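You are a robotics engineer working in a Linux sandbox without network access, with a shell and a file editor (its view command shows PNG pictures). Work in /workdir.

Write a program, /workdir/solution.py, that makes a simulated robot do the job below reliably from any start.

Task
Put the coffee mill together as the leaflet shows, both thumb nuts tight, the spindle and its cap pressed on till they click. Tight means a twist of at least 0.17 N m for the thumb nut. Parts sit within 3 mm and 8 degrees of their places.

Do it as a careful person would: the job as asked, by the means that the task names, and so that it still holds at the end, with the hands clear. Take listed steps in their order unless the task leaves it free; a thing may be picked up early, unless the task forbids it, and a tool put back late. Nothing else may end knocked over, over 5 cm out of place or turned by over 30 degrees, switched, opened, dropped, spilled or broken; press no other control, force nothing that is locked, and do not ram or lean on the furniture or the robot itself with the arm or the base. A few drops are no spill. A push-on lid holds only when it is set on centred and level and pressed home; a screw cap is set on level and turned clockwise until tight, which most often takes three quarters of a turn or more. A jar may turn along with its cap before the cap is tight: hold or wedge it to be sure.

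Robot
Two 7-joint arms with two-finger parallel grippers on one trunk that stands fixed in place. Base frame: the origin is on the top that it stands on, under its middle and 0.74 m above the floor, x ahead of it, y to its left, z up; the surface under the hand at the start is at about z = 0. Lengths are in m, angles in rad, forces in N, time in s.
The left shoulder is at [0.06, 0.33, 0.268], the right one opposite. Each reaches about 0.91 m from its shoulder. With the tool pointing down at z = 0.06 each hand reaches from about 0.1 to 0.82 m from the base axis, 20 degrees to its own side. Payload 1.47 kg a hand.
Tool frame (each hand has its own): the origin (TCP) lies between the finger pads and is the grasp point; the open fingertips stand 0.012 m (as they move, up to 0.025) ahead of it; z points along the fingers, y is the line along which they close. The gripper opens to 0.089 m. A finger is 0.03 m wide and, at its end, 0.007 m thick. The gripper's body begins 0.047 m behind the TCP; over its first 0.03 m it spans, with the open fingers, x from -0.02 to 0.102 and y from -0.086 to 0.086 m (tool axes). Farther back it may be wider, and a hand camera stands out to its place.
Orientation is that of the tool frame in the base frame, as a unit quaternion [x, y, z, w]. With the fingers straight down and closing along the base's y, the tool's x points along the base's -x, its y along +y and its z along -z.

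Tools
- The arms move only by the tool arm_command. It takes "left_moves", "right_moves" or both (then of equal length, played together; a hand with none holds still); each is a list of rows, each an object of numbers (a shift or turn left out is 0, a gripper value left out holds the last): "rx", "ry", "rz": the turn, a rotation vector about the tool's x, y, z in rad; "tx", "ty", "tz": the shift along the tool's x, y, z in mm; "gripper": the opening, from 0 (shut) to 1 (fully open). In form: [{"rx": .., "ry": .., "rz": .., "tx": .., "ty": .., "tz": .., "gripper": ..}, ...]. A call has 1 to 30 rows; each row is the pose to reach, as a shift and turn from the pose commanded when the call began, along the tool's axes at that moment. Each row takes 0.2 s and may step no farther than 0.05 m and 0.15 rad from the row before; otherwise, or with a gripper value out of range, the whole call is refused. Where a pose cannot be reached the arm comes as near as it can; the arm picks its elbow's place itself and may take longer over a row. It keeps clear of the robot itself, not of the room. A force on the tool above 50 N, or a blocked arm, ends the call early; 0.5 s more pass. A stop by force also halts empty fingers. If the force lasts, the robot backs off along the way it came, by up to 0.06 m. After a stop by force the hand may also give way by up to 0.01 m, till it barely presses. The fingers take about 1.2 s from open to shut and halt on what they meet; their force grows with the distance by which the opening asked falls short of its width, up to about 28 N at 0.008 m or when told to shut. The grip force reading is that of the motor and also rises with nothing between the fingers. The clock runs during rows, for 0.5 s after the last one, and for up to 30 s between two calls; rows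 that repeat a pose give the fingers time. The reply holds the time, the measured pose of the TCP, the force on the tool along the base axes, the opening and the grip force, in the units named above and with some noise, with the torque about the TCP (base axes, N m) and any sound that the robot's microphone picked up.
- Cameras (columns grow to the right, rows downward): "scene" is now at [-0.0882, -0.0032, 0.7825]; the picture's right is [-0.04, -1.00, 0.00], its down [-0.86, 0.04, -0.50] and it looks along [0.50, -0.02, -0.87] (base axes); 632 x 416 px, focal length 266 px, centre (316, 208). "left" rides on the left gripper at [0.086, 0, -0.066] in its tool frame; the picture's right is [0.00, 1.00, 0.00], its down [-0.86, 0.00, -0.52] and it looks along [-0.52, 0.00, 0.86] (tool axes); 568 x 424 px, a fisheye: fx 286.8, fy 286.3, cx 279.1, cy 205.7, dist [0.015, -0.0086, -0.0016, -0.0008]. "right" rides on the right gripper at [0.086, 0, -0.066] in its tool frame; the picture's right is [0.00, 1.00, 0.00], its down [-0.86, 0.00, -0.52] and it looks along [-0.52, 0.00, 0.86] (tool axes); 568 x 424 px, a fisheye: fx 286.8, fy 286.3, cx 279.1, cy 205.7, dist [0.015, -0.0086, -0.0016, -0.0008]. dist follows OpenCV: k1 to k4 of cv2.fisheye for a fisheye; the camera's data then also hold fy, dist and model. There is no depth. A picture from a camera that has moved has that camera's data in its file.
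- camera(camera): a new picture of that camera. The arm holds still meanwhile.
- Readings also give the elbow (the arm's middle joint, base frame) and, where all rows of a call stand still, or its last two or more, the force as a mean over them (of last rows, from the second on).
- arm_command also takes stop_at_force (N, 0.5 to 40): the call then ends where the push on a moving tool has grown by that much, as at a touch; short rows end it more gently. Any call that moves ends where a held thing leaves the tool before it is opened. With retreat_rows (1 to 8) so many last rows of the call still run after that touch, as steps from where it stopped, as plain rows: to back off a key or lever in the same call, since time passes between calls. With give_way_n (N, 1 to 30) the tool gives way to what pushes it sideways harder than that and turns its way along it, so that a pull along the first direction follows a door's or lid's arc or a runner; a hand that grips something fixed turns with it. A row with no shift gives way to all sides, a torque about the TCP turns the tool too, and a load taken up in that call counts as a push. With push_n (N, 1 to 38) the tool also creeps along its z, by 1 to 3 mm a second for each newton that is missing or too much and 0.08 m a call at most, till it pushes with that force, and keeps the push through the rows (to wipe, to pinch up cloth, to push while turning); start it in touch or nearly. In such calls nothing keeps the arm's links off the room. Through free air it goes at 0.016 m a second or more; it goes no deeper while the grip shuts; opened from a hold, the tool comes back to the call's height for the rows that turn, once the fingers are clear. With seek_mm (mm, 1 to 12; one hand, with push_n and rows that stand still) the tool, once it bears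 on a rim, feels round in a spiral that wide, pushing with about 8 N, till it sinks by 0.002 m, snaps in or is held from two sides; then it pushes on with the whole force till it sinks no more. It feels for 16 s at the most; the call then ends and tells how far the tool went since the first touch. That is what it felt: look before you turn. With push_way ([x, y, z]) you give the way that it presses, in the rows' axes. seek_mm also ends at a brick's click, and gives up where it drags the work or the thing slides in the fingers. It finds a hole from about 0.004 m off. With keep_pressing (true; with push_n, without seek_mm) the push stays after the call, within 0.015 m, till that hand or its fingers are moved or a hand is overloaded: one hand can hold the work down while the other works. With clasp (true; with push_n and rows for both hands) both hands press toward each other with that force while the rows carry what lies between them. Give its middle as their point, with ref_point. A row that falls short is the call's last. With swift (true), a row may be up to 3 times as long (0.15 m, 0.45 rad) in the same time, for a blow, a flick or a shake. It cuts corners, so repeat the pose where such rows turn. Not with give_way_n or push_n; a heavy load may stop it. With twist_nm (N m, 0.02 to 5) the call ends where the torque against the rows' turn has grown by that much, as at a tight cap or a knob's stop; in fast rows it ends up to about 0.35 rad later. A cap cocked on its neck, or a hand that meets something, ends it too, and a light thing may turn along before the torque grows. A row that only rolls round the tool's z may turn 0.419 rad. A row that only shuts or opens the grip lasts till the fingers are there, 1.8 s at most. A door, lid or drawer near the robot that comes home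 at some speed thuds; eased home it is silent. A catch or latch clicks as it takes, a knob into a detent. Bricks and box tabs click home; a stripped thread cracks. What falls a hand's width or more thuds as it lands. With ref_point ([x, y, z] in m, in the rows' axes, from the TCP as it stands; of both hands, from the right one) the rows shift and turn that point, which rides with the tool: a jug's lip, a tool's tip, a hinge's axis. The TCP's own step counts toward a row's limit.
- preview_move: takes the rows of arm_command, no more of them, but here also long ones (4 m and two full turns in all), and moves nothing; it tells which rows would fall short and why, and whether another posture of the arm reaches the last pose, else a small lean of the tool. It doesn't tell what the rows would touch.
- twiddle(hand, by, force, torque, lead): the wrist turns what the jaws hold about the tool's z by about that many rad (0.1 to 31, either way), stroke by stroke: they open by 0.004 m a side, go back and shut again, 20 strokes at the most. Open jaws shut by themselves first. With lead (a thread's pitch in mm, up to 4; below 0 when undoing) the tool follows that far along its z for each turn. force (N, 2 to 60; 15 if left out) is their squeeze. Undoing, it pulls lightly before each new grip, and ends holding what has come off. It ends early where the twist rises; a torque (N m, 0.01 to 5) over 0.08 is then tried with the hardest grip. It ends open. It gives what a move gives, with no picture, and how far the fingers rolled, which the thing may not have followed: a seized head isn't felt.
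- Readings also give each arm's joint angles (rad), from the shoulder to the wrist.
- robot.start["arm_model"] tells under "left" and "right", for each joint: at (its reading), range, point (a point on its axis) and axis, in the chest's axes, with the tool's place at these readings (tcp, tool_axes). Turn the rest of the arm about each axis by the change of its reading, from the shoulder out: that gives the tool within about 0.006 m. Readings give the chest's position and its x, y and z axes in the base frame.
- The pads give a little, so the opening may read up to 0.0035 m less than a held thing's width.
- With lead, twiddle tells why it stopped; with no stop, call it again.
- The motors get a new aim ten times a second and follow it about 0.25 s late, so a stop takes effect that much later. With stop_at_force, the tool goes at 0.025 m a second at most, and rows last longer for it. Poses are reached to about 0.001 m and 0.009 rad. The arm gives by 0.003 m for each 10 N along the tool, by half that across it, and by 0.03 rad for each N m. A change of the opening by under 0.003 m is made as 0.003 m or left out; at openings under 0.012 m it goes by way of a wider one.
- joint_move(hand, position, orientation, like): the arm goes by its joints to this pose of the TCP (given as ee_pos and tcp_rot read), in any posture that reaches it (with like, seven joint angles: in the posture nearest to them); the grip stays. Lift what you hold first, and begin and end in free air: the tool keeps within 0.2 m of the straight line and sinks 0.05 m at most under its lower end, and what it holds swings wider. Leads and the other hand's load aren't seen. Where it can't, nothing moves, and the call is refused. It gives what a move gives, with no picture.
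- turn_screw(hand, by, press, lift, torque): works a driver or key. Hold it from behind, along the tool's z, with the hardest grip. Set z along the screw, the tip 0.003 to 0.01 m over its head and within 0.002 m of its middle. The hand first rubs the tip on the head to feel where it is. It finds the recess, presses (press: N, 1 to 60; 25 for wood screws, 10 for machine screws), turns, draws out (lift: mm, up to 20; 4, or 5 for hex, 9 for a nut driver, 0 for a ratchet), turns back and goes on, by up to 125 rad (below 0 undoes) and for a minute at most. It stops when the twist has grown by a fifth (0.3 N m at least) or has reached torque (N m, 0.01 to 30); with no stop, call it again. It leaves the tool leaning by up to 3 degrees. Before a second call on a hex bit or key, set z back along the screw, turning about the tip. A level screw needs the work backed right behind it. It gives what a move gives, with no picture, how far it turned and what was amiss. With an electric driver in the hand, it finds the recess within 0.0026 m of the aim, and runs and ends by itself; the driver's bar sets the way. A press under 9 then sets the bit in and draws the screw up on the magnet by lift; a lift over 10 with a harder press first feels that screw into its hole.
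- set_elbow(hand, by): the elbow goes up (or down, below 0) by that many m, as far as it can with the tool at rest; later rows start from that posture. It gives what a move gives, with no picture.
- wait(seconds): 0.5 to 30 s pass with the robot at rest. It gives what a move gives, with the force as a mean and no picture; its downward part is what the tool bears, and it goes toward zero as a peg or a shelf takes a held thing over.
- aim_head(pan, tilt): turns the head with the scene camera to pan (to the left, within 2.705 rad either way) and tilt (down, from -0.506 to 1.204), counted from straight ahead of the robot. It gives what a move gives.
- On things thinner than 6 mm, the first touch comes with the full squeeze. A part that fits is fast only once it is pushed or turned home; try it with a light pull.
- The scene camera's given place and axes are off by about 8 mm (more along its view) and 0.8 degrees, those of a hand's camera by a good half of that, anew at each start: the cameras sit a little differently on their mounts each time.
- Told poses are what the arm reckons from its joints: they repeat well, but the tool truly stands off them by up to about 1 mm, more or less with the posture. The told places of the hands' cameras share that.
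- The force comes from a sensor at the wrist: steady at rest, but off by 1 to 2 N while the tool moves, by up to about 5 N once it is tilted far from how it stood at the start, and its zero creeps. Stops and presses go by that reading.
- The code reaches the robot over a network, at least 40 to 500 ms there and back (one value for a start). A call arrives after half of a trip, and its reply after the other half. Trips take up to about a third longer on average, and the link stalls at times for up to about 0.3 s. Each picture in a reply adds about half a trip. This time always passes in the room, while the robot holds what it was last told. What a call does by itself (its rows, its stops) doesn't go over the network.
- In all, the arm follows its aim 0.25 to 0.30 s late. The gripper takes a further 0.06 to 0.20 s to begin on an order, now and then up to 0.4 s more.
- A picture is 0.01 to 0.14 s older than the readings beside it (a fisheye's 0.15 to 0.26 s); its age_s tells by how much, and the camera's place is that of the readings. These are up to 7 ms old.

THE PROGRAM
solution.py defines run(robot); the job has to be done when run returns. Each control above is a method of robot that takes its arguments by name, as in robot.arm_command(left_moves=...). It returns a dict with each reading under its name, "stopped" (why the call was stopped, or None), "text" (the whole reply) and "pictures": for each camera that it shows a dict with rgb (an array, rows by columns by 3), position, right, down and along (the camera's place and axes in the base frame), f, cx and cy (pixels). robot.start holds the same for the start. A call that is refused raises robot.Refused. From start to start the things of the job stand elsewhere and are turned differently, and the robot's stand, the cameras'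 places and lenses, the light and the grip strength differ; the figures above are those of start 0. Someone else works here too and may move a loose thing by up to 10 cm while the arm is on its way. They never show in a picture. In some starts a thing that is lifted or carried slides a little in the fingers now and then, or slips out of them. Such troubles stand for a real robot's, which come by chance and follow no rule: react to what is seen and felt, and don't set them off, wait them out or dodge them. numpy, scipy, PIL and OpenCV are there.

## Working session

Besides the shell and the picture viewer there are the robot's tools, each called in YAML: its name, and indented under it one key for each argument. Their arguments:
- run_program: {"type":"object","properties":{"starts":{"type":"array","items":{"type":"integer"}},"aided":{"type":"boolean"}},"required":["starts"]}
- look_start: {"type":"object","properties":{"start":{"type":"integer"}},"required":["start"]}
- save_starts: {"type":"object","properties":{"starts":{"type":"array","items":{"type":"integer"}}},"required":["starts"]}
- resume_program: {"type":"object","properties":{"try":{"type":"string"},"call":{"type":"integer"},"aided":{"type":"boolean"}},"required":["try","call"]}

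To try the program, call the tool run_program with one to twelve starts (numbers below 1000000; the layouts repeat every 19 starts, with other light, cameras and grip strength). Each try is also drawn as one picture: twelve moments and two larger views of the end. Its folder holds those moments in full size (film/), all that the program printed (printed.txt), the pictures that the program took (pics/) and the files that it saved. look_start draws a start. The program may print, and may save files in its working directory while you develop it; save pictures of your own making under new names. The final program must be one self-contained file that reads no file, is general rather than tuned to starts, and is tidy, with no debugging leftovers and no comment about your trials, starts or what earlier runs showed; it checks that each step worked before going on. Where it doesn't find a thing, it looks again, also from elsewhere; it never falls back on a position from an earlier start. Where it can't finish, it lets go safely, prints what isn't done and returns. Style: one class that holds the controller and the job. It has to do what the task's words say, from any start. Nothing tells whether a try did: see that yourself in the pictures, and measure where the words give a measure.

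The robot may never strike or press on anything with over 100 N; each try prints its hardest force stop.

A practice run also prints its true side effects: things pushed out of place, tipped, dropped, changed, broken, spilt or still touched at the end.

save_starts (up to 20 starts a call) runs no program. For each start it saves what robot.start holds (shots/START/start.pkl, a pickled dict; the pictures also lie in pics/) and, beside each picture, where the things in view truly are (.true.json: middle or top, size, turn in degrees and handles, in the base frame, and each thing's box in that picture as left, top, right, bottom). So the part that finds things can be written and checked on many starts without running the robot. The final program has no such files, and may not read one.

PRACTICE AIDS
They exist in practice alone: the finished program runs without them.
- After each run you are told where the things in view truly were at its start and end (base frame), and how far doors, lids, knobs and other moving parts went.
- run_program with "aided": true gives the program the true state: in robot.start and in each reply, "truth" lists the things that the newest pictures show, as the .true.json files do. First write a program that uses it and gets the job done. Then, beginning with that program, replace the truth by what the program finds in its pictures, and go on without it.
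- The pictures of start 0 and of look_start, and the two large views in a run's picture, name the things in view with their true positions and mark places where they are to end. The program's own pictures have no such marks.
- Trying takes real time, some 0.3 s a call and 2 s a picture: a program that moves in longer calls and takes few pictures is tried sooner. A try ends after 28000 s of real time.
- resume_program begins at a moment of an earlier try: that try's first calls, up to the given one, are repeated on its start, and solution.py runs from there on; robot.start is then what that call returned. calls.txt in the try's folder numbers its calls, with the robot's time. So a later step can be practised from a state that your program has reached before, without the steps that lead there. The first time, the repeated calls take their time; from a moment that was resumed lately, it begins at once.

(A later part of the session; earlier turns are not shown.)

```bash
cd /workdir && sed -n 1,260p src/l_work.py
```

```text
    # ------------------------------------------------------------ taking and setting down

    def locate(self, part, view):
        """Brings a part's pose up to date from the view before the grip; tells whether it is still there."""
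        thing, before = SHAPES[part.kind], part.pose
        about = 1e-4 if thing.round else 0.05
        if part.level:
            shifts = grid(1 if part.kind == "spindle" else 3, 1)
            scores = rating([view], part.kind, before, shifts, 1.0) - 0.01 * length(shifts)
            part.pose = fit([view], thing, shifted(before, shifts[np.argmax(scores)]), sliding(2, about), (3, 2)).pose
        else:
            part.pose = fit([view, *part.views], thing, before, [2, 2, 2, 0.1, 0.1, about], (3, 2)).pose
        score = rating([view], part.kind, part.pose)[0]
        part.pose = part.pose if part.level else self.rested(part.kind, part.pose)
        off = step_between(before, part.pose)
        print("  located", part.kind, off[:3], round(score, 2), round(part.score, 2))
        return score > min(0.45, 0.45 * part.score) and length(off[:3]) < 3.5 and length(off[3:]) < 0.1

    def close_in(self, hand, goal):
        """Comes down to goal, slowly at the end; tells whether nothing was in the way."""
        if self.glide(hand, shifted(goal, 30 * EZ)):
            self.follow(hand, [shifted(goal, h * EZ) for h in (25, 20, 15, 11, 7, 3.5, 0)], stop_at_force=6)
        return self.is_at(hand, goal, 1.8)

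    def take(self, part, plan, step):
        """Picks a part up, to fit it in a step or, with none, to set it aside."""
        hand, width = plan.hand, plan.grip.width
        self.set_fingers(hand, plan.pick.opening)
        self.travel(hand, plan.pick.first, [plan.pick.goal])
        part.sure = False
        if not self.locate(part, self.look(hand)):
            self.lose(part)
            raise Trouble("the " + part.kind + " is no longer where it was")
        goal = part.pose @ plan.pick.turn @ plan.grip.pose
        if not self.close_in(hand, goal):
            self.barred.append((hand, goal))
            raise Trouble("something is in the way of the " + part.kind)
        self.set_fingers(hand, 0)
        off = step_between(goal, self.tool(hand))
        print("  grasp off", off[:3], "opening", round(self.opening(hand), 1), width)
        if not width - 4 < self.opening(hand) < width + 2.5:
            self.set_fingers(hand, plan.pick.opening)
            self.doubt(part)
            raise Trouble("the fingers did not close on the " + part.kind)
        self.lose(part)
        held = self.held[hand] = Record(
            kind=part.kind, grip=plan.grip, hold=inverse(plan.grip.pose @ pose(off[:3] * [1, 0, 1])),
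            exact=part.level, origin=part.pose @ plan.pick.turn, step=step, spot=plan.spot, tries=0)
        held.view = self.look(hand)
        if not self.lift(hand, 55, 14):
            raise Trouble("the " + part.kind + " caught on something")

    def refit_hold(self, hand, view):
        """Sees how the part truly sits between the fingers; tells whether it has slid or swung in them."""
        held = self.held[hand]
        thing, pivot, T = SHAPES[held.kind], held.grip.pivot, view.tool @ held.hold
        about = 0.04 if held.kind == "crank" else 1e-4
        slack = [0.8, 0.5, 0.4, 1e-4, 0.008, about] if held.exact else [1.5, 0.5, 1, 1e-4, 0.03, about]
        near = fit([view], thing, T, slack, (4, 3, 2), pivot=pivot).pose
        shifts = (grid((1 if held.exact else 5, 7), 1)[:, [0, 2, 1]] - 5 * EZ) @ (T @ pivot)[:3, :3].T
        swings = [T @ pivot @ spin(a * DEG * EY) @ inverse(pivot) for a in (0, -4, 4, -8, 8, -13, 13, -18, 18)]
        rough = best_match([view], thing, swings, shifts, 1.0)
        far = fit([view], thing, rough, [1, 0.5, 2, 1e-4, 0.05, about], (3, 2, 2), pivot=pivot).pose
        holds = inverse(view.tool) @ np.array([near, far])
        now, at_first = (np.diff([rating([v], held.kind, v.tool @ H)[0] for H in holds])[0] for v in (view, held.view))
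        print("  in hand", *[step_between(T, F)[[0, 1, 2, 4, 5]] * [1, 1, 1, 57, 57] for F in (near, far)], round(now, 2), round(at_first, 2))
        slid = at_first < 0.05 and now > (0.1 if held.tries > 1 else 0.15 + 0.5 * abs(step_between(T, far)[4]))
        if slid:
            held.hold, held.exact, held.view = holds[1], False, view
            held.grip = Record(**{**vars(held.grip), "pose": inverse(held.hold)})
        else:
            step = step_between(held.hold, holds[0])
            trust = np.clip(length(step[:3]) / 2 - 0.3, 0.25, 1) if held.exact else 1
            held.hold = nudged(held.hold, trust * step)
        return slid

    def lower(self, hand, goal, rims=(0,), up=EZ, force=3.0, beyond=3.0, pace=1.3):
        """Goes down to goal and a little beyond, slowly near the rims, till it touches; gives the height left."""
        def height():
            return (self.tool(hand) - goal)[:3, 3] @ up

        heights = [height()]
        while heights[-1] > -beyond:
            heights.append(heights[-1] - (pace if any(-3.5 < heights[-1] - rim < 6 for rim in rims) else 3.5))
        self.follow(hand, [shifted(goal, h * up) for h in heights[1:]], stop_at_force=force)
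        return height()

    def let_go(self, hand, opening, rise):
        self.held[hand] = None
        self.set_fingers(hand, opening)
        self.lift(hand, rise)

    def put_away(self, hand):
        """Sets whatever a hand holds down on a free spot, as near to upright as can be, or else where it was."""
        held = self.held[hand]
        part = Record(kind=held.kind, pose=self.tool(hand) @ held.hold, score=0.0, views=[], level=False, sure=False)
        tilts = *rest_tilts(held.kind, held.grip.from_below), 180 * held.grip.from_below
        spots = [spot for spot in (held.spot, *self.free_spots(part)) if spot is not None]
        sites = [self.rest_site(hand, part, spot, tilt) for tilt, spot in itertools.product(tilts, spots)]
        sites.append(self.upright_site(hand, held.kind, shifted(held.origin, 3 * EZ), 45, (12, 6), turns=[np.eye(4)]))
        for site in sites:
            stance = self.stance(site, held.grip)
            if stance:
                self.travel(hand, stance.first, [stance.goal])
                self.lower(hand, site.pose @ stance.turn @ inverse(held.hold), (-3, 3), force=2.5, beyond=7)
                part.pose = self.tool(hand) @ held.hold
                self.loose.append(part)
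                self.set_aside.add(part.kind)
                return self.let_go(hand, stance.opening, 50)
        raise Trouble("there is no free spot for the " + held.kind)

    def drag_out(self, part):
        """Draws a part that no grip gets at into the open, under the shut fingertips; tells whether it could."""
        things = self.things([part])
        touches = [T for T in fingertips_at(top_of(part))
                   if clearance(hand_body(0), line(T, shifted(T, 45 * EZ)), things, 2) >= 2]
        for shift in self.drags(part)[:8]:
            free = [T for T in touches if clearance(hand_body(0), line(T, shifted(T, shift)), things, 2) >= 2]
            with suppress(NoWay):
                hand, k = self.approach([[shifted(T, by) for by in (45 * EZ, 10 * EZ, shift)] for T in free], 0)
                part.sure = False
                if self.lower(hand, free[k], (0, 4), beyond=5) > -4.5:
                    self.lift(hand, -2, 1)
                    self.glide(hand, shifted(self.tool(hand), shift), 5, stop_at_force=12)
                    part.pose = shifted(part.pose, (self.tool(hand) - free[k])[:3, 3] * [1, 1, 0])
                print("  dragged", shift, self.tool(hand)[:3, 3] - free[k][:3, 3])
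                self.lift(hand, 45)
                return True
        return False

    # ------------------------------------------------------------ fitting parts to the case

    def mill_solids(self, hand, view, without=()):
        """The parts on the case and in the hand, which may hide things from a view."""
        held = self.held[hand]
        solids = [s for o in self.mill(without)[1:] for s in o.solids]
        return solids + (placed(SHAPES[held.kind].solids, view.tool @ held.hold) if held else [])

    def refit_case(self, hand, view):
        found = fit([view], SHAPES["case"], self.case, sliding(2, 0.01), (4, 2, 2), self.mill_solids(hand, view))
        print("  case", step_between(self.case, found.pose)[[0, 1, 5]] * [1, 1, 57], round(found.support, 2))
        if found.support < 0.28:
            self.case_in_doubt = True
            raise Trouble("the case is not where it was")
        self.case = found.pose

    def find_case_again(self):
        views = self.look_round(self.case[:3, 3] + 60 * EZ, 330, 22, 2)
        if not views:
            raise Trouble("no place to look at the case from")
        poses = [self.case @ spin(EZ * a * DEG) for a in range(-44, 45, 4)]
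        rough = best_match(views, SHAPES["case"], poses, grid(110, 4), 1.5)
        self.case = fit(views, SHAPES["case"], rough, sliding(4, 0.05), (4, 3, 2)).pose
        self.case_in_doubt = False

    def fit_crank(self, views, others):
        """Finds which way the crank points, as it turns freely on the spindle."""
        droop = BARE_DROOP if "cap" in self.to_do() else CAPPED_DROOP
        poses = [self.case @ hanging_crank(a * DEG, droop) for a in range(-40, 41, 2)]
        rough = best_match(views, SHAPES["crank"], poses, np.zeros((1, 3)), 1.0)
        return fit(views, SHAPES["crank"], rough, [0.3, 0.3, 0.5, 1e-4, 0.01, 0.04], (3, 2), others, HUB)

    def feel_in(self, hand, name, goal, up, spread):
        """Lowers the held part to goal, and tells whether it is on.

        Where the part rubs it is pushed a little harder, and a round one may slide the rest of the
        way by itself. Where it lands on a rim it is tried again where the hole most likely is. The
        grip goes gently, since the crank levers on the cap.
        """
        across = unit(goal[:3, 1] - (goal[:3, 1] @ up) * up)
        axes = np.c_[np.cross(across, up), across, up]
        rims, (force, pace) = STEPS[name].rims, (2.5, 0.8) if name == "grip" else (3.0, 1.3)

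        def place():
            return (self.tool(hand) - goal)[:3, 3] @ axes

        aim, landings, left, pushes, undone = np.zeros(3), [], 0, 0, self.to_do()
        for _ in range(16):
            left = self.lower(hand, shifted(goal, axes @ aim), [*rims, left], up, force, pace=pace)
            print("  poke", aim[:2], place()[:2], round(left, 1), self.force(hand) @ axes, self.snapped)
            if left < 4 or self.snapped and name in PRESSES:
                return True
            if left > rims[0] + 4 or self.to_do() != undone or self.is_barred(hand, goal):
                break
            if pushes > 2 and left < rims[-2] - 7:
                return SHAPES[STEPS[name].kind].round
            if left < rims[0] and np.abs(rims[:-1] - left).min() > 3.6 and pushes < 3:
                self.glide(hand, shifted(self.tool(hand), -min(8, left - 1) * up), pace, stop_at_force=2.2 * force)
                aim, pushes = place() * [1, 1, 0], pushes + 1
                continue
            landings = [(a, p) for a, p in landings if abs(p[2] - left) < 4.5] + [(aim, place())]
            aim = likely_hole(*map(np.array, zip(*landings)), spread)
            self.follow(hand, [shifted(goal, axes @ (place() + 2 * EZ)),
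                               shifted(goal, axes @ (aim + (left + 4) * EZ))], stop_at_force=5)
        return False

    def press(self, hand, forces):
        """Pushes straight down, harder each time, till something clicks home."""
        for force in forces:
            if not self.snapped:
                self.lift(hand, -4 - 0.4 * force, 0.8, stop_at_force=force)
                print("  pressed", force, self.snapped, self.force(hand))

    def thread_on(self, hand, name, stance):
        """Brings the held part down onto its seat and lets it go there."""
        held, way = self.held[hand], STEPS[name].way

        def goal(height=0.0):
            return self.seat(name) @ pose(height * EZ) @ stance.turn @ inverse(held.hold)

        self.travel(hand, goal(way + HOVER), [goal()])
        view = self.look(hand)
        self.refit_case(hand, view)
        if self.refit_hold(hand, view):
            return
        if name == "grip":
            crank = self.fit_crank([view], self.mill_solids(hand, view, ["crank"]))
            print("  crank", step_between(self.case @ hanging_crank(0, CAPPED_DROOP), crank.pose) * [1, 1, 1, 57, 57, 57], round(crank.support, 2))
            self.built["crank"].pose = inverse(self.case) @ crank.pose
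        self.snapped = False
        self.follow(hand, [goal(way + h) for h in (15, 11, 7)], stop_at_force=5)
        up = self.seat(name)[:3, 2]
        on = self.feel_in(hand, name, goal(), up, held.tries * (1 if held.exact else 1.5))
        if on and name in PRESSES:
            self.press(hand, PRESSES[name])
            on = self.snapped or name in self.set_aside
        if not on:
            left = (self.tool(hand) - goal())[:3, 3] @ up
            self.glide(hand, shifted(self.tool(hand), max(way + HOVER - left, 10) * up), 10)
            raise Trouble("the " + held.kind + " would not go on")
        clicked = self.snapped
        self.last_seen[held.kind] = self.seat(name)[:3, 3]
        above = SHAPES[held.kind].hull[:, 2].max() - held.grip.pivot[2, 3]
        self.let_go(hand, stance.opening, max(way + 10, above + 25))
        if self.check_seat(name, [self.look(hand)]) and name in PRESSES:
            self.built[name].home = clicked

    def check_seat(self, name, views):
        """Takes a part as built in if the views show it on its seat, and tells whether they do."""
        kind, seat = STEPS[name].kind, self.seat(name)
        others = [s for o in self.mill() for s in o.solids]
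        if name == "crank":
            found = self.fit_crank(views, others)
            seat = found.pose
        else:
            about = 1e-4 if SHAPES[kind].round else 0.03
            found = fit(views, SHAPES[kind], seat, [0.7, 0.7, 1, 0.01, 0.01, about], (4, 3, 2), others)
        print("  seated", step_between(self.seat(name), found.pose)[[0, 1, 2, 4, 5]] * [1, 1, 1, 57, 57], round(found.support, 2), found.count)
        if found.support > 0.3:
            self.built[name] = Record(kind=kind, pose=inverse(self.case) @ seat, home=kind not in (*PRESSES, "nut"))
        return found.support > 0.3

    def slide_drawer_in(self, hand, stance):
        """Sets the drawer's far edge on the case's ledge, slides it half in and lets it go."""
        held, edge = self.held[hand], pose(SHAPES["drawer"].hull[:, 0].max() * EX)

        def goal(out, up, aside=0.0):
            dip = np.interp(out, (ALL_OUT - 35, ALL_OUT - 18), (0, 1.5 * DEG))
            return self.drawer_at(out, up, aside) @ edge @ spin(dip * EY) @ inverse(edge) @ inverse(held.hold)
```

```bash
cd /workdir && sed -n 261,480p src/l_work.py; cat dev_full.py
```

```text
        self.travel(hand, goal(ALL_OUT, 45), [goal(HALF_OUT, 0)])
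        view = self.look(hand)
        self.refit_case(hand, view)
        if self.refit_hold(hand, view):
            return
        self.follow(hand, [goal(ALL_OUT, up) for up in (38, 31, 24, 17, 12)], stop_at_force=5)
        floor = self.lower(hand, goal(ALL_OUT, 0), beyond=4)
        if floor > 9:
            self.barred.append((hand, goal(HALF_OUT, 0)))
            raise Trouble("the drawer does not come down to its ledge")
        floor = 0 if floor < -3.5 else floor
        for up, aside in ((0, 0), (-0.8, 0), (0.8, 0), (0, 1.5), (0, -1.5)):
            self.follow(hand, [goal(ALL_OUT + 2, floor + up + 2, aside), goal(ALL_OUT, floor + up, aside)])
            outs = [*np.arange(ALL_OUT - 2, ALL_OUT - 17, -2), *np.linspace(ALL_OUT - 20, HALF_OUT, 10)]
            out = ALL_OUT
            for force in (5, 8, 10):
                self.follow(hand, [goal(o, floor + up, aside) for o in outs if o < out], stop_at_force=force)
                out = (goal(0, 0) - self.tool(hand))[:3, 3] @ self.case[:3, 1]
                print("  in", round(floor, 1), up, aside, round(out - HALF_OUT, 1), self.force(hand) @ self.case[:3, :3])
                if out < HALF_OUT + 12:
                    self.built["drawer"] = Record(kind="drawer", home=False,
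                                                  pose=inverse(self.case) @ self.drawer_at(out))
                    return self.let_go(hand, stance.opening, 45)
                if out > ALL_OUT - 16:
                    break
            self.glide(hand, goal(ALL_OUT, floor + up, aside), 8)
        self.lift(hand, 45)
        raise Trouble("the drawer would not go in")

    def deliver(self, hand):
        """Fits the held part in; one that is in the way or will not go in this grip is set down."""
        held = self.held[hand]
        patience = 2 if abs(held.grip.lean) > 30 else 3
        stance = held.step and held.tries < patience and self.stance(self.place_site(hand, held.step), held.grip)
        held.tries += 1
        if not stance:
            self.put_away(hand)
        elif held.step == "drawer":
            self.slide_drawer_in(hand, stance)
        else:
            self.thread_on(hand, held.step, stance)

    # ------------------------------------------------------------ pushing, pressing and screwing home

    def approach(self, ways, opening):
        """Takes a free hand to the start of the easiest of several ways; gives the hand and the way's number."""
        options = []
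        for hand in HANDS:
            obstacles = self.obstacles(hand)
            for k, way in enumerate([] if self.held[hand] else ways):
                free = clearance(hand_body(opening), way[:2], obstacles, 3) >= 3
                plan = free and self.posture(hand, way, obstacles)
                if plan:
                    change = 0.3 * length(plan.joints - self.joints(hand)) + 0.5 * angle_between(way[0][:3, 2], -EZ)
                    options.append((plan.cost + change + (hand != self.busy), hand, k))
        if not options:
            raise NoWay("no hand gets there")
        _, hand, k = min(options)
        self.set_fingers(hand, opening)
        self.travel(hand, ways[k][0], ways[k][1:])
        return hand, k

    def push_drawer_home(self):
        """Pushes the drawer's knob with shut fingers till the drawer stops."""
        drawer, inward = self.built["drawer"], self.case[:3, 1]
        out = STEPS["drawer"].pose[1, 3] - drawer.pose[1, 3] + 9

        def pusher(axes, out, up=0.0):
            points = hand_body(0).points @ axes.T
            height = 21 - points[:, 2].min()
            front = (points[points[:, 2] + height < 36] @ inward).max()
            knob = apply(self.drawer_at(out), SHAPES["drawer"].hull[:, 0].min() * EX)
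            return pose(knob * [1, 1, 0] - front * inward + (height + up) * EZ, axes)

        choices = [tool_axes(heading_of(inward) + a * DEG, lean * DEG) for a, lean in (
            (0, 0), (180, 0), (90, 0), (-90, 0), (0, -20), (180, 20), (0, 14), (180, -14), (0, 30), (180, -30))]
        choices = [axes for axes in choices if clearance(hand_body(0), [pusher(axes, -2)], self.mill(["drawer"])) > 4]
        hand, k = self.approach([[pusher(axes, out, 45), pusher(axes, out), pusher(axes, 0)] for axes in choices], 0)
        axes = choices[k]
        if not self.close_in(hand, pusher(axes, out)):
            drawer.pose = shifted(drawer.pose, -10 * EY)
            raise Trouble("something is in the way of the drawer's knob")
        for force in (4, 9):
            if out > 2.5:
                outs = np.linspace(out - 3, -8, int(out / 3) + 3)
                self.follow(hand, [pusher(axes, o) for o in outs], stop_at_force=force)
                out = (pusher(axes, 0) - self.tool(hand))[:3, 3] @ inward
                print("  pushed", round(out, 1), self.force(hand))
        drawer.pose = shifted(STEPS["drawer"].pose, -out * EY)
        self.follow(hand, [pusher(axes, out + 8, up) for up in (0, 25, 60)])
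        if not -6.5 < out < 3:
            raise Trouble("the drawer did not go home")
        drawer.pose = STEPS["drawer"].pose

    def over(self, name, height, opening):
        """Brings a free hand over a built part; gives it and its pose with the fingertips at a height on the part."""
        def goal(heading):
            at = apply(self.case @ self.built[name].pose, height * EZ)
            return pose(at + tip_reach(min(opening, 24)) * EZ, tool_axes(heading * DEG))

        hand, k = self.approach([[shifted(goal(a), h * EZ) for h in (45, 25, 0)] for a in range(0, 360, 15)], opening)
        self.refit_case(hand, self.look(hand))
        return hand, goal(15 * k)

    def press_from_above(self):
        """Presses the spindle's top, or the cap on it, with shut fingers till it clicks."""
        name = "cap" if "cap" in self.built else "spindle"
        hand, goal = self.over(name, SHAPES[name].hull[:, 2].max(), 0)
        self.snapped = False
        self.glide(hand, shifted(goal, 20 * EZ), 12)
        self.lower(hand, goal, (0, 6))
        self.press(hand, (22, 32))
        print("  on top", (self.tool(hand) - goal)[2, 3])
        home = self.snapped or abs((self.tool(hand) - goal)[2, 3]) < 2
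        self.lift(hand, 30)
        if not home:
            raise Trouble("the " + name + " did not click")

    def screw(self, name, turns):
        """Turns a thumb nut down its post by so many turns or till it is tight; tells whether it is."""
        nut = self.built[name]
        hand, goal = self.over(name, 5, 38)
        if not self.close_in(hand, goal):
            raise Trouble("something is in the way of the thumb nut")
        self.set_fingers(hand, 0)
        if abs(self.opening(hand) - WAISTS["nut"][0]) > 3:
            del self.built[name]
            self.let_go(hand, 38, 45)
            raise Trouble("the thumb nut is not on its post")
        angle, twist = 2 * np.pi * turns, 0.0
        while angle > 0.2 and twist < 0.8 * TIGHT:
            reply = self.call("twiddle", hand=hand, by=float(min(angle, 31)), torque=TIGHT, lead=PITCH)
            rolled, why = reply.get("fingers rolled", 0.0), str(reply["stopped"])
            angle -= max(rolled, 1.0)
            nut.pose[2, 3] = max(nut.pose[2, 3] - PITCH * rolled / (2 * np.pi), NUT_DOWN)
            twist = TIGHT if "torque asked" in why else max(map(float, re.findall(r"([\d.]+) N m", why)), default=0)
            print("  twiddled", name, rolled, reply["strokes"], reply["stopped"], round(nut.pose[2, 3], 2))
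        tight = twist >= 0.8 * TIGHT
        if tight and nut.pose[2, 3] > NUT_DOWN + 2.5:
            self.call("twiddle", hand=hand, by=-2 * np.pi, lead=-PITCH)
            nut.pose[2, 3], tight = nut.pose[2, 3] + PITCH, False
        self.let_go(hand, 38, 45)
        return tight

    def drive_home(self, name):
        """Makes a part that is in its place fast. The nuts are drawn up in turn, so that the bridge stays level."""
        if name == "drawer":
            self.push_drawer_home()
        elif name in PRESSES:
            self.press_from_above()
        elif name == "first nut":
            self.screw(name, (self.built[name].pose[2, 3] - NUT_DOWN - 0.6) / PITCH)
        elif not all(self.screw(nut, 8) for nut in (name, "first nut", name)):
            raise Trouble("a thumb nut did not get tight")
        self.built[name].home = True

    # ------------------------------------------------------------ the job

    def advance(self, name):
        """Does the next thing that a step needs while its part is loose: a search, a closer look or a grip."""
        kind, seat = STEPS[name].kind, self.seat(name)[:3, 3]
        if kind in self.missing() and length((self.last_seen.get(kind, seat + 99) - seat)[:2]) < 30:
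            if self.check_seat(name, self.look_round(seat + 10 * EZ, 170, 45, 2)):
                return
        part = self.fetch(name)
        if not part.sure:
            return self.inspect(part)
        for mover, plan, step in self.moves(name, part):
            if not mover.sure:
                return self.inspect(mover)
            if plan:
                print("  plan", name, "|", mover.kind, step, plan.hand, plan.grip.lean, plan.grip.pivot[2, 3], round(plan.cost, 1))
                return self.take(mover, plan, step)
        self.barred.clear()
        if part.score < 0.5 or not self.drag_out(part):
            self.doubt(part)
            raise Trouble("no grip was found for the " + kind)

    def to_do(self):
        return [name for name in STEPS if name not in self.built or not self.built[name].home]

    def work_on(self, name):
        holder = next((hand for hand in HANDS if self.held[hand]), None)
        if self.unseen:
            self.survey()
        elif self.case_in_doubt:
            self.find_case_again()
        elif holder:
            self.deliver(holder)
        elif name in self.built:
            self.drive_home(name)
        else:
            self.advance(name)

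    def assemble(self):
        """Works through the leaflet's steps, getting over troubles on the way, and says what is left undone."""
        efforts, troubles = Counter(), Counter()
        while self.to_do():
            name = self.to_do()[0]
            efforts[name] += 1
            if efforts[name] > 50 or troubles[name] > 15:
                break
            if efforts[name] == 1:
                self.barred.clear()
            try:
                self.work_on(name)
            except Trouble as trouble:
                troubles[name] += 1
                print(f"Trouble at {self.now['time_s']:.0f} s, with the {name}: {trouble}.")
                with suppress(Trouble):
                    self.rise(self.busy)
        for hand, _ in itertools.product(HANDS, range(2)):
            with suppress(Trouble):
                if self.held[hand]:
                    self.put_away(hand)
                self.park(hand)
        print("Not done: " + ", ".join(self.to_do()) if self.to_do() else "The coffee mill is put together.")
import os; os.environ['OPENBLAS_NUM_THREADS']='1'
import sys; sys.path.insert(0,'/workdir')
from devrun import *
import contextlib
RESUME=None
STOP=None
DROPS=None
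class Stop(Exception): pass
def run(robot):
    rec=Rec(robot); m=rec.m=MillAssembler(rec); t0=time.process_time(); last='ended'
    work=MillAssembler.work_on
    def hooked(self,name):
        if not self.unseen and name!=rec.tag and not any(self.held.values()):
            rec.tag=name; checkpoint(m,rec,name)
            if name==STOP: raise Stop()
        work(self,name)
    MillAssembler.work_on=hooked
    take=MillAssembler.take; rng=np.random.default_rng(start_no()); todo=list(DROPS or [])
    def dropping(self,part,plan,step):
        take(self,part,plan,step)
        if step in todo:
            todo.remove(step); hand=plan.hand; held=self.held[hand]
            self.lift(hand,rng.uniform(30,90)); self.glide(hand,self.tool(hand)@spin(EY*rng.choice([-1,1])*rng.uniform(10,30)*DEG))
            self.held[hand]=None; self.last_seen[held.kind]=self.tool(hand)[:3,3]; self.set_fingers(hand,held.grip.width+12)
            raise Trouble('TEST DROP of the '+held.kind)
    MillAssembler.take=dropping
    insp=MillAssembler.inspect
    def inspecting(self,part):
        insp(self,part)
        for t in getattr(rec,'latest',[]):
            if NAMES.get(t['name'])==part.kind: print('    TRUE',part.kind,t['centre'],'tilt',t['tilt'],'| believed',[middle_of(p).round(1).tolist() for p in self.loose if p.kind==part.kind])
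    MillAssembler.inspect=inspecting
    with contextlib.redirect_stdout(rec.log):
      try:
        if RESUME: restore(m,'/workdir/runs/'+RESUME)
        else: rec.tag='survey'
        m.assemble()
      except Stop: last='stopped'
      except Exception as e: print(traceback.format_exc()); last=f'FAILED at {rec.tag}: {e!r}'
    rec.log.flush()
    text=open('log.txt').read()
    print(last,'todo',m.to_do()[:1],'cpu',round(time.process_time()-t0),'troubles',text.count('Trouble at'),'pokes',text.count('  poke'),'pops',text.count('pop'),'thuds',text.count('thud'))
    rec.save()
```

```bash
cd /workdir && cat t_49.py t_st2.py t_why.py devrun.py | head -220; cat ed.py lg.sh build.py
```

```text
from t_st2 import *
S=load_shots('runs/029_start49')
m=MillAssembler(Fake(S[0]['now'])); v=shot_view(S[0]); m.find_room(v); print(m.table[:3,3],m.leaflet[:3,3]); m.case=S[5]['ctx']['case']; m.now=S[5]['now']
T=m.vantage('left',np.array([90.,160,0]),320,20*DEG,12*DEG); print(T[:3,3],T[:3,0])
p=m.posture('left',[T],m.obstacles('left')); print(p)
_,b,r=arm_frames('left',p.joints); print(np.c_[b[0],r]); print(armgaps(m,'left',p.joints))
cv2.imwrite('v/a.png',cv2.resize(S[0]['rgb'][...,::-1],None,fx=2,fy=2))
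from devrun import *
def state(run,step,shot,lift=0):
    S=pickle.load(open('runs/'+run+'/shots.pkl','rb')); p=S[shot]
    m=MillAssembler(Fake(p['now'])); restore(m,'runs/'+run+'/state_'+step+'.pkl'); m.now=dict(p['now'])
    c=p['ctx']; m.held=c['held']; m.case=c['case']; m.built=c['built']
    for h,k in m.held.items():
        if k and any(q.kind==k.kind for q in m.loose):
            q=min([q for q in m.loose if q.kind==k.kind],key=lambda q:length(middle_of(q)-m.tool(h)[:3,3])); m.lose(q)
    if lift: put(m,p['hand'],shifted(m.tool(p['hand']),lift*EZ))
    return m
def put(m,h,T,q=None):
    if q is None:
        Q=postures(h,T); q=Q[np.argmin(length(Q-m.joints(h)))]
    m.now={**m.now,h+'_ee_pos':(T[:3,3]/1000).tolist(),h+'_tcp_rot':Rotation.from_matrix(T[:3,:3]).as_quat().tolist(),h+'_joint angles':list(q)}
def gaps(m,h,T,parked=False):
    return [(k,round(g,1)) for k,o in enumerate(m.obstacles(h,parked=parked)) if (g:=clearance(m.load(h),[T],[o],30))<30]
def armgaps(m,h,q):
    _,b,r=arm_frames(h,q)
    return [(k,np.round(g,0).tolist()) for k,o in enumerate(m.obstacles(h)) if (g:=-depth_in_any(o.solids,b[0])-r).min()<15]
from devrun import *
import sys
S=load_shots('runs/013_start0')
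def world(s):
    m=MillAssembler(Fake(S[0]['now'])); lf=[t['centre'] for t in LAY[s] if 'leaflet' in t['name']]
    lf=np.array(lf[0])*1000 if lf else np.array([610,1000*lay(s,'case')[0]['centre'][1],0])
    m.place_room(pose((lf[0]-275,lf[1],0)),pose((lf[0]-94,lf[1],0))); truth_world(m,s); m.case=truth_pose(lay(s,'case')[0])
    for p in m.loose:
        p.level=True; p.sure=True
        if p.tilt>60: p.pose=pose(middle_of(p),turn(EY*p.tilt*DEG))@pose(-SHAPES[p.kind].middle)
    return m
def topview(m,name='v/a.png',extra=()):
    im=np.full((900,1300,3),255,np.uint8)
    def px(p): return (int(650-p[1]),int(760-p[0]))
    for o in [*m.fixtures,*FRAME,*m.mill(),*extra]:
        for p in o.points: cv2.circle(im,px(p),1,(120,120,120),-1)
    for q in m.loose:
        for p in moved(part_body(q.kind),q.pose).points: cv2.circle(im,px(p),1,(0,0,200),-1)
        cv2.putText(im,q.kind,px(q.pose[:3,3]+[15,0,0]),0,.4,(200,0,0),1)
    for p in apply(m.table,SHAPES['table'].points): cv2.circle(im,px(p),1,(0,150,0),-1)
    if m.case is not None:
        for T in m.drawer_path():
            for p in moved(part_body('drawer'),T).points: cv2.circle(im,px(p),0,(0,150,150),-1)
    return im
if __name__=='__main__':
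    ims=[cv2.resize(topview(world(s)),(975,675),interpolation=cv2.INTER_AREA) for s in (2,18,17)]
    m=world(14); restore(m,'runs/018_start14/state_drawer.pkl'); ims.append(cv2.resize(topview(m),(975,675),interpolation=cv2.INTER_AREA))
    save('v/a.png',[i[...,::-1] for i in ims],2)
from lib import *
import traceback
class Rec:
    """wraps a robot: logs calls, keeps pictures with the readings"""
    def __init__(s,robot): s._r=robot; s.start=robot.start; s.Refused=robot.Refused; s.last=robot.start; s.shots=[]; s.n=0; s.truth={}; s.log=open('log.txt','w'); s.tag=''; s._t(robot.start)
    def _t(s,r):
        if r.get('truth'): s.latest=r['truth']
    def __getattr__(s,name):
        def f(**k):
            try: r=getattr(s._r,name)(**k)
            except s.Refused as e:
                print('REFUSED',name,str(e)[:200],file=s.log,flush=True); raise
            s.n+=1; s._t(r)
            if 'left_ee_pos' in r: s.last=r
            h=k.get('hand') or k.get('camera') or ('left' if 'left_moves' in k else 'right' if 'right_moves' in k else None)
            if name=='camera':
                p=dict(r['pictures'][k['camera']]); p.update(hand=k['camera'],now={a:b for a,b in s.last.items() if a not in('pictures','text','truth')},truth=r.get('truth'),n=s.n,tag=s.tag)
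                p['png']=cv2.imencode('.png',p.pop('rgb'))[1]
                s.shots.append(p); print(s.n,'camera',h,'shot',len(s.shots)-1,file=s.log,flush=True)
                m=s.__dict__.get('m')
                if m is not None and h!='scene':
                    import copy
                    p['ctx']=copy.deepcopy(dict(held={a:b and Record(**{**vars(b),'view':None}) for a,b in m.held.items()},case=m.case,built=m.built,mount=m.mount,wood=m.wood))
                    if m.held[h] and r.get('truth'):
                        k=m.held[h].kind; T=m.tool(h); want=apply(m.held[h].hold,SHAPES[k].middle)
                        for t in r['truth']:
                            c=apply(inverse(T),1000*np.array(t['centre']))
                            if NAMES.get(t['name'])==k and length(c-want)<40: print('    TRUE hold',k,c-want,'tilt',t['tilt'],round(angle_between((T@m.held[h].hold)[:3,2],EZ)/DEG,1),'SLID' if length((c-want)[[0,2]])>2.5 else '',file=s.log,flush=True)
            elif name!='wait' and h:
                ex=[l for l in r['text'].split('\n') if not l.startswith(('left_','right_','chest','head','time_s','right joints','left joints'))]
                opt={a:b for a,b in k.items() if not a.endswith('_moves') and a not in('hand','position','orientation','like')}
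                if h+'_moves' in k: opt['rows']=len(k[h+'_moves']); opt['last']={a:round(b,2) for a,b in k[h+'_moves'][-1].items() if abs(b)>.005 or a=='gripper'}
                if 'left_ee_pos' in r: print(s.n,f"t={r['time_s']}",name,h,opt,'p',np.round(np.array(r[h+'_ee_pos'])*1000,1).tolist(),'F',r[h+'_ft_force'],'M',r[h+'_moment'],'o',round(r[h+'_opening']*1000,1),'g',r[h+'_gripper_force'],' '.join(ex)[:400],file=s.log,flush=True)
                else: print(s.n,name,h,r['text'][:300],file=s.log,flush=True)
            return r
        return f
    def save(s):
        pickle.dump(s.shots,open('shots.pkl','wb'))
def load_shots(path):
    S=pickle.load(open(path+'/shots.pkl','rb'))
    for p in S:
        if 'png' in p: p['rgb']=cv2.imdecode(p['png'],1)
    return S
def shot_view(p,mount=None):
    h=p['hand']; v=make_view(p,h)
    if h=='scene': v.camera=v.told; return v
    n=p['now']; v.tool=pose(1000*np.array(n[h+'_ee_pos']),Rotation.from_quat(n[h+'_tcp_rot']).as_matrix())
    v.camera=v.tool@(MOUNT if mount is None else mount[h]); v.blinds=placed(gripper(round(1000*n[h+'_opening'])),v.tool); del v.blinds[1:5]
    return v
class Fake:
    class Refused(Exception): pass
    def __init__(s,st): s.start=st
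LAY=pickle.load(open('/workdir/layouts.pkl','rb'))
def lay(s,name): return [t for t in LAY[s%19] if NAMES.get(t['name'],t['name'])==name]
def truth_part(t):
    n=NAMES[t['name']]
    return Record(kind=n,pose=truth_pose(t),tilt=t['tilt'],views=[])
def truth_world(m,s):
    L=LAY[s%19]
    m.loose=[truth_part(t) for t in L if t['name'] in NAMES and 'case' not in t['name']]
    g=lambda k:[p for p in m.loose if p.kind==k][0].pose
    R=turn(EZ*heading_of(g('bridge')[:3,0])); A=pose(g('bridge')[:3,3]*[1,1,0]-R@[-45,80,0],R)
    a=heading_of(g('spindle')[:3,3]-g('washer')[:3,3])-np.arctan2(150,85); R=turn(EZ*a); B=pose(g('spindle')[:3,3]*[1,1,0]-R@[80,80,0],R)
    m.fixtures+=[moved(part_body('crank board'),A),moved(part_body('burr board'),B)]; m.unseen=[]; m.boards=[A,B]
def checkpoint(m,rec,name):
    st={k:v for k,v in vars(m).items() if k not in('robot','now')}
    st['loose']=[Record(**{**vars(p),'views':[],'sure':p.sure and p.level}) for p in m.loose]
    pickle.dump(st,open(f'state_{name.replace(" ","_")}.pkl','wb')); print('--- checkpoint',name,'after call',rec.n,'t',m.now['time_s'],file=rec.log,flush=True)
def restore(m,path): vars(m).update(pickle.load(open(path,'rb')))
def start_no():
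    import os,re; return int(re.search(r'start(\d+)',os.getcwd()).group(1))
def fix_opening(m,s):
    if m.case[:3,0]@truth_pose(lay(s,'case')[0])[:3,0]<0: m.case=m.case@spin(EZ*np.pi)
def sub(f,a,b):
    f='/workdir/src/'+f+'.py' if '.' not in f else f
    s=open(f).read(); assert s.count(a)==1,(f,a,s.count(a)); open(f,'w').write(s.replace(a,b))
#!/bin/bash
# usage: lg.sh run [from-pattern]
grep -v -E '^[0-9]+ (t=|camera)' runs/$1/log.txt | cut -c1-${W:-170}
import glob,re,sys,ast
DOC='''"""Puts a coffee mill together with two arms, as its leaflet shows.

The head's camera finds the table and the case, the hands' cameras find the parts. Each part is then
taken in a grip that suits both where it lies and where it is to sit, is lowered onto its seat by feel
and is checked there. Parts that slip, or that someone moves, are sought again.

Lengths are in millimetres and angles in radians; a pose is a 4 x 4 matrix in the robot's base frame.
"""

'''
fs=sorted(glob.glob('/workdir/src/[a-y]_*.py')); out=DOC
for k,f in enumerate(fs):
    s=''.join(l for l in open(f) if not re.match(r'\s*print\("  ',l)).strip('\n')+'\n'
    out+=('' if k==0 else '\n' if s.startswith('    ') else '\n\n')+s
out+='\n\ndef run(robot):\n    MillAssembler(robot).assemble()\n'
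open('/workdir/final.py','w').write(out)
tree=ast.parse(out)
for n,l in enumerate(out.split('\n'),1):
    if len(l)>120: print('long',n,len(l),l[:90])
# unused names
names=[x.id for x in ast.walk(tree) if isinstance(x,ast.Name) and isinstance(x.ctx,ast.Load)]+[x.attr for x in ast.walk(tree) if isinstance(x,ast.Attribute) and isinstance(x.ctx,ast.Load)]
for x in ast.walk(tree):
    if isinstance(x,ast.FunctionDef):
        if x.name not in names and x.name not in('run','__init__'): print('unused def',x.name)
        loads={y.id for y in ast.walk(x) if isinstance(y,ast.Name) and isinstance(y.ctx,ast.Load)}
        for v in {y.id for y in ast.walk(x) if isinstance(y,ast.Name) and isinstance(y.ctx,ast.Store)}|{a.arg for a in x.args.args}:
            if v not in loads and v not in('_','self'): print('unused local',x.name,v)
    if isinstance(x,ast.Call) and getattr(x.func,'id','')=='Record':
        for k in x.keywords:
            if k.arg and k.arg not in names: print('unused field',k.arg)
    if isinstance(x,ast.Attribute) and isinstance(x.ctx,ast.Store) and x.attr not in names: print('unused attr',x.attr)
for x in tree.body:
    if isinstance(x,ast.Assign):
        for y in ast.walk(x):
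            if isinstance(y,ast.Name) and isinstance(y.ctx,ast.Store) and y.id not in names: print('unused global',y.id)
print(out.count('\n'),'lines; prints:',out.count('print('))
```

```bash
cd /workdir && ls runs | tr '\n' ' '; ls runs/028_start49 runs/029_start49; grep -n "stopped\|blocked" runs/028_start49/calls.txt | head -20; head -30 runs/028_start49/calls.txt | cut -c1-250
```

```text
002_start1 003_start0 004_start0 005_start0 006_start20 008_start39 009_start39 010_start39 011_start0 011_start21 011_start22 011_start23 011_start24 011_start25 012_start0 012_start22 013_start0 013_start22 014_start0 015_start0 016_start0 017_start0 017_start3 018_start10 018_start11 018_start12 018_start13 018_start14 018_start15 018_start4 018_start5 018_start6 018_start7 018_start8 018_start9 019_start0 020_start0 021_start4 021_start9 022_start1 022_start10 022_start11 022_start12 022_start15 022_start17 022_start18 022_start2 023_start3 023_start5 023_start6 023_start7 024_start19 024_start22 024_start24 024_start25 024_start26 024_start27 024_start31 024_start32 024_start33 024_start35 024_start38 024_start39 025_start21 025_start23 025_start24 025_start26 025_start27 025_start28 025_start29 025_start31 025_start33 025_start35 025_start38 025_start39 026_start20 026_start21 026_start24 026_start27 026_start29 026_start30 026_start31 026_start33 026_start34 026_start35 026_start36 026_start37 027_start19 027_start22 027_start25 027_start30 027_start35 027_start37 028_start40 028_start41 028_start42 028_start43 028_start44 028_start45 028_start46 028_start47 028_start48 028_start49 028_start50 028_start51 029_start22 029_start35 029_start37 029_start43 029_start45 029_start49 runs/028_start49:
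calls.txt
film
film.png
pics
printed.txt
solution.py

runs/029_start49:
calls.txt
film
film.png
log.txt
pics
printed.txt
shots.pkl
solution.py
1 1.5 s arm_command
2 2.8 s arm_command
3 4.8 s joint_move
4 7.0 s joint_move
5 8.2 s aim_head
6 9.5 s wait
7 9.7 s camera
8 14.5 s joint_move
9 17.2 s joint_move
10 18.4 s wait
11 18.6 s camera
12 22.7 s joint_move
13 23.9 s wait
14 24.1 s camera
15 30.6 s joint_move
16 31.9 s wait
17 32.2 s camera
18 34.5 s joint_move
19 36.8 s joint_move
20 38.0 s wait
21 38.1 s camera
22 39.8 s joint_move
23 41.0 s wait
24 41.2 s camera
25 46.3 s joint_move
26 48.8 s joint_move
27 49.7 s arm_command
28 51.0 s arm_command
29 52.3 s arm_command
30 53.2 s arm_command
```

```bash
cd /workdir && sed -n 1,60p runs/029_start49/log.txt | cut -c1-260; python t_49.py
```

```text
1 t=1.5 arm_command left {'rows': 4, 'last': {'tx': 109.62, 'ty': 75.63}} p [265.6, 188.6, 334.4] F [0.3, -0.2, -0.1] M [0.03, 0.06, 0.0] o 88.8 g 0.0 
2 t=2.8 arm_command right {'rows': 3, 'last': {'tx': 69.61, 'ty': -36.97}} p [280.1, -212.9, 366.3] F [0.2, -0.2, 0.2] M [0.03, 0.04, 0.0] o 88.8 g 0.1 
3 t=4.9 joint_move left {} p [309.9, 325.3, 299.8] F [-0.3, -0.3, -0.3] M [0.04, -0.05, 0.01] o 88.8 g 0.1 
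4 t=7.0 joint_move right {} p [310.4, -325.1, 299.3] F [0.3, -0.3, 0.2] M [0.06, 0.03, 0.0] o 88.8 g 0.0 
7 camera scene shot 0
8 t=14.0 joint_move right {} p [310.0, -324.7, 459.7] F [0.0, -0.1, -0.4] M [0.04, -0.01, 0.0] o 88.8 g 0.0 
9 t=16.8 joint_move left {} p [259.1, -137.0, 223.7] F [-0.1, -0.8, 0.3] M [0.09, -0.01, 0.01] o 88.8 g 0.0 
11 camera left shot 1
12 t=22.4 joint_move left {} p [239.1, -121.3, 185.2] F [-0.3, 0.0, 0.6] M [0.01, -0.04, 0.0] o 88.8 g 0.0 
14 camera left shot 2
15 t=30.3 joint_move left {} p [201.5, -139.8, 192.0] F [0.3, 0.0, 0.2] M [0.0, 0.04, 0.01] o 88.8 g 0.0 
17 camera left shot 3
18 t=34.0 joint_move left {} p [487.0, 27.5, 306.4] F [-0.2, 0.2, -0.1] M [-0.01, -0.04, 0.01] o 88.8 g 0.1 
19 t=36.0 joint_move left {} p [363.1, -117.3, 186.2] F [0.1, 0.2, 0.2] M [-0.02, 0.0, 0.01] o 88.8 g 0.1 
21 camera left shot 4
22 t=39.1 joint_move left {} p [202.9, -121.8, 229.4] F [0.0, -0.2, 0.2] M [0.04, -0.01, 0.0] o 88.8 g 0.1 
24 camera left shot 5
25 t=46.2 joint_move left {} p [171.3, 102.0, 282.0] F [0.2, 0.0, 0.3] M [-0.01, 0.01, 0.01] o 88.8 g 0.2 
26 t=47.9 joint_move left {} p [100.1, 158.0, 229.6] F [0.3, -0.1, 0.1] M [0.02, 0.04, 0.02] o 88.8 g 0.1 the left forearm leant on something, up to 33 N stops so far: 1 stopped (left hand): the arm was blocked (forearm on something outside); the commanded pos
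Trouble at 48 s, with the drawer: the arm met something on its way.
27 t=48.8 arm_command left {'stop_at_force': 15, 'rows': 1, 'last': {'tx': 0.13, 'tz': -0.38}} p [100.0, 158.0, 229.6] F [0.3, -0.2, 0.1] M [0.03, 0.04, 0.01] o 88.8 g 0.2 the left forearm leant on something, up to 15 N stops so far: 1
28 t=50.1 arm_command left {'rows': 3, 'last': {'tx': -12.09, 'ty': 62.88, 'tz': -79.03}} p [117.5, 86.0, 300.9] F [0.2, -0.4, 0.0] M [0.05, 0.01, 0.01] o 88.8 g 0.1 the left forearm leant on something, up to 13 N stops so far: 1
29 t=52.5 arm_command left {'rows': 3, 'last': {'tx': -0.57, 'ty': -0.95, 'tz': 0.77, 'rx': -0.02, 'ry': -0.32}} p [116.2, 87.0, 299.3] F [-0.1, 0.0, 0.1] M [0.0, -0.01, 0.0] o 88.8 g 0.1 the left forearm leant on something, up to 38 N hardest press of base, t
30 t=53.4 arm_command right {'rows': 1, 'last': {'ty': 0.15}} p [309.8, -324.8, 460.0] F [0.3, 0.0, 0.0] M [0.0, 0.03, 0.0] o 88.8 g 0.1 hardest press of base, trunk or arm so far: 38 N stops so far: 2
31 t=58.6 joint_move left {} p [309.8, 325.6, 300.3] F [0.0, -0.2, 0.2] M [0.04, -0.01, 0.0] o 88.8 g 0.1 hardest press of base, trunk or arm so far: 38 N stops so far: 2
32 t=60.2 joint_move right {} p [309.7, -324.9, 299.9] F [0.2, -0.1, -0.3] M [0.02, 0.02, 0.0] o 88.8 g 0.0 hardest press of base, trunk or arm so far: 38 N stops so far: 2
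35 camera scene shot 6
36 t=67.3 joint_move right {} p [309.7, -325.1, 459.8] F [0.0, 0.1, -0.2] M [-0.02, 0.0, 0.01] o 88.8 g 0.1 hardest press of base, trunk or arm so far: 38 N stops so far: 2
37 t=70.2 joint_move left {} p [259.5, -136.8, 222.8] F [0.1, -0.1, 0.2] M [0.03, 0.01, 0.0] o 88.8 g 0.1 hardest press of base, trunk or arm so far: 38 N stops so far: 2
39 camera left shot 7
40 t=75.6 joint_move left {} p [239.0, -121.9, 184.8] F [0.3, -0.1, -0.1] M [0.02, 0.04, 0.0] o 88.8 g 0.1 hardest press of base, trunk or arm so far: 38 N stops so far: 2
42 camera left shot 8
43 t=83.5 joint_move left {} p [202.1, -139.7, 191.7] F [0.2, 0.1, -0.1] M [0.0, 0.02, 0.0] o 88.8 g 0.2 hardest press of base, trunk or arm so far: 38 N stops so far: 2
45 camera left shot 9
46 t=86.8 joint_move left {} p [278.1, -90.4, 205.7] F [0.1, 0.0, 0.2] M [0.01, -0.01, 0.0] o 88.8 g 0.0 hardest press of base, trunk or arm so far: 38 N stops so far: 2
47 t=89.5 joint_move left {} p [362.9, -117.7, 186.7] F [-0.2, 0.1, 0.0] M [-0.02, -0.02, 0.01] o 88.8 g 0.0 hardest press of base, trunk or arm so far: 38 N stops so far: 2
49 camera left shot 10
50 t=92.5 joint_move left {} p [202.4, -121.5, 229.8] F [0.0, -0.1, 0.0] M [0.02, 0.0, 0.0] o 88.8 g 0.1 hardest press of base, trunk or arm so far: 38 N stops so far: 2
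52 camera left shot 11
53 t=98.8 joint_move left {} p [233.8, 84.8, 385.9] F [-0.1, 0.1, 0.4] M [0.0, 0.0, 0.0] o 88.8 g 0.1 hardest press of base, trunk or arm so far: 38 N stops so far: 2
54 t=101.8 joint_move left {} p [116.3, 136.6, 261.4] F [0.2, -0.1, 0.2] M [0.02, 0.04, 0.01] o 88.8 g 0.0 the left forearm leant on something, up to 69 N hardest press of base, trunk or arm so far: 63 N stops so far: 3 stopped (left hand): the arm was blocked
Trouble at 102 s, with the drawer: the arm met something on its way.
55 t=102.9 arm_command left {'rows': 2, 'last': {'tx': 2.28, 'ty': 45.56, 'tz': -42.05}} p [130.2, 89.4, 300.3] F [0.2, -0.3, 0.2] M [0.05, 0.04, 0.02] o 88.8 g 0.0 hardest press of base, trunk or arm so far: 63 N stops so far: 3
56 t=103.8 arm_command right {'rows': 1, 'last': {'ty': 0.15}} p [309.7, -325.1, 459.6] F [0.0, 0.1, -0.1] M [-0.01, 0.01, 0.0] o 88.8 g 0.1 hardest press of base, trunk or arm so far: 63 N stops so far: 3
57 t=108.9 joint_move left {} p [310.0, 324.8, 300.2] F [-0.3, -0.1, 0.3] M [0.0, -0.05, 0.0] o 88.8 g 0.0 hardest press of base, trunk or arm so far: 63 N stops so far: 3
58 t=110.5 joint_move right {} p [310.0, -324.9, 300.0] F [-0.6, 0.3, -0.1] M [-0.03, -0.08, 0.0] o 88.8 g 0.1 hardest press of base, trunk or arm so far: 63 N stops so far: 3
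61 camera scene shot 12
62 t=118.3 joint_move right {} p [309.5, -325.5, 459.9] F [-0.3, 0.2, -0.3] M [-0.03, -0.05, 0.0] o 88.8 g 0.0 hardest press of base, trunk or arm so far: 63 N stops so far: 3
63 t=121.1 joint_move left {} p [259.6, -137.1, 222.8] F [0.0, -0.1, 0.5] M [0.02, 0.0, 0.0] o 88.8 g 0.1 hardest press of base, trunk or arm so far: 63 N stops so far: 3
65 camera left shot 13
66 t=126.8 joint_move left {} p [166.2, -52.5, 186.1] F [-0.1, -0.2, 0.3] M [0.05, 0.0, 0.02] o 88.8 g 0.0 hardest press of base, trunk or arm so far: 63 N stops so far: 3
68 camera left shot 14
69 t=129.6 arm_command left {'rows': 1, 'last': {'tx': -13.76, 'ty': 0.09, 'tz': -30.87}} p [166.1, -52.0, 219.8] F [0.1, -0.4, 0.4] M [0.08, 0.03, 0.01] o 88.8 g 0.2 hardest press of base, trunk or arm so far: 63 N stops so far: 3
70 t=135.9 joint_move left {} p [201.8, -140.0, 220.1] F [-0.1, -0.3, 0.1] M [0.05, -0.01, 0.0] o 88.8 g 0.0 hardest press of base, trunk or arm so far: 63 N stops so far: 3
71 t=136.8 arm_command left {'rows': 1, 'last': {'tx': -2.52, 'ty': -0.37, 'tz': 27.92, 'rx': 0.01}} p [201.9, -138.8, 192.0] F [0.0, -0.2, 0.1] M [0.03, -0.01, 0.0] o 88.8 g 0.0 hardest press of base, trunk or arm so far: 63 N stops so far: 3
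73 camera left shot 15
74 t=140.9 joint_move left {} p [299.5, -70.2, 230.7] F [0.0, 0.2, -0.2] M [-0.01, 0.0, 0.0] o 88.8 g 0.0 hardest press of base, trunk or arm so far: 63 N stops so far: 3
75 t=142.8 joint_move left {} p [364.0, -117.6, 185.8] F [0.2, -0.3, 0.2] M [0.02, 0.02, -0.01] o 88.8 g 0.2 hardest press of base, trunk or arm so far: 63 N stops so far: 3
77 camera left shot 16
78 t=145.9 joint_move left {} p [202.5, -121.5, 229.6] F [-0.2, -0.3, 0.4] M [0.06, -0.03, -0.02] o 88.8 g 0.0 hardest press of base, trunk or arm so far: 63 N stops so far: 3
[273.69 -79.74   0.  ] [ 432.54 -100.72    0.  ]
[ 94.82 164.05 222.57] [0.72 0.61 0.33]
namespace(joints=array([ 1.89, -0.95, -0.15,  2.75, -0.31,  1.61,  2.55]), cost=np.float64(0.06484895126981352))
[[116.67 499.58 396.19  70.  ]
 [133.43 524.65 480.9   75.  ]
 [120.11 441.1  532.31  65.  ]
 [ 97.79 354.76 518.29  55.  ]
 [ 75.03 270.2  497.52  55.  ]
 [ 51.67 183.16 476.65  55.  ]
 [ 28.23 108.17 475.02  50.  ]
 [ 45.69 122.82 408.84  48.  ]]
[(4, [41.0, 11.0, 104.0, 200.0, 285.0, 372.0, 452.0, 439.0])]
```

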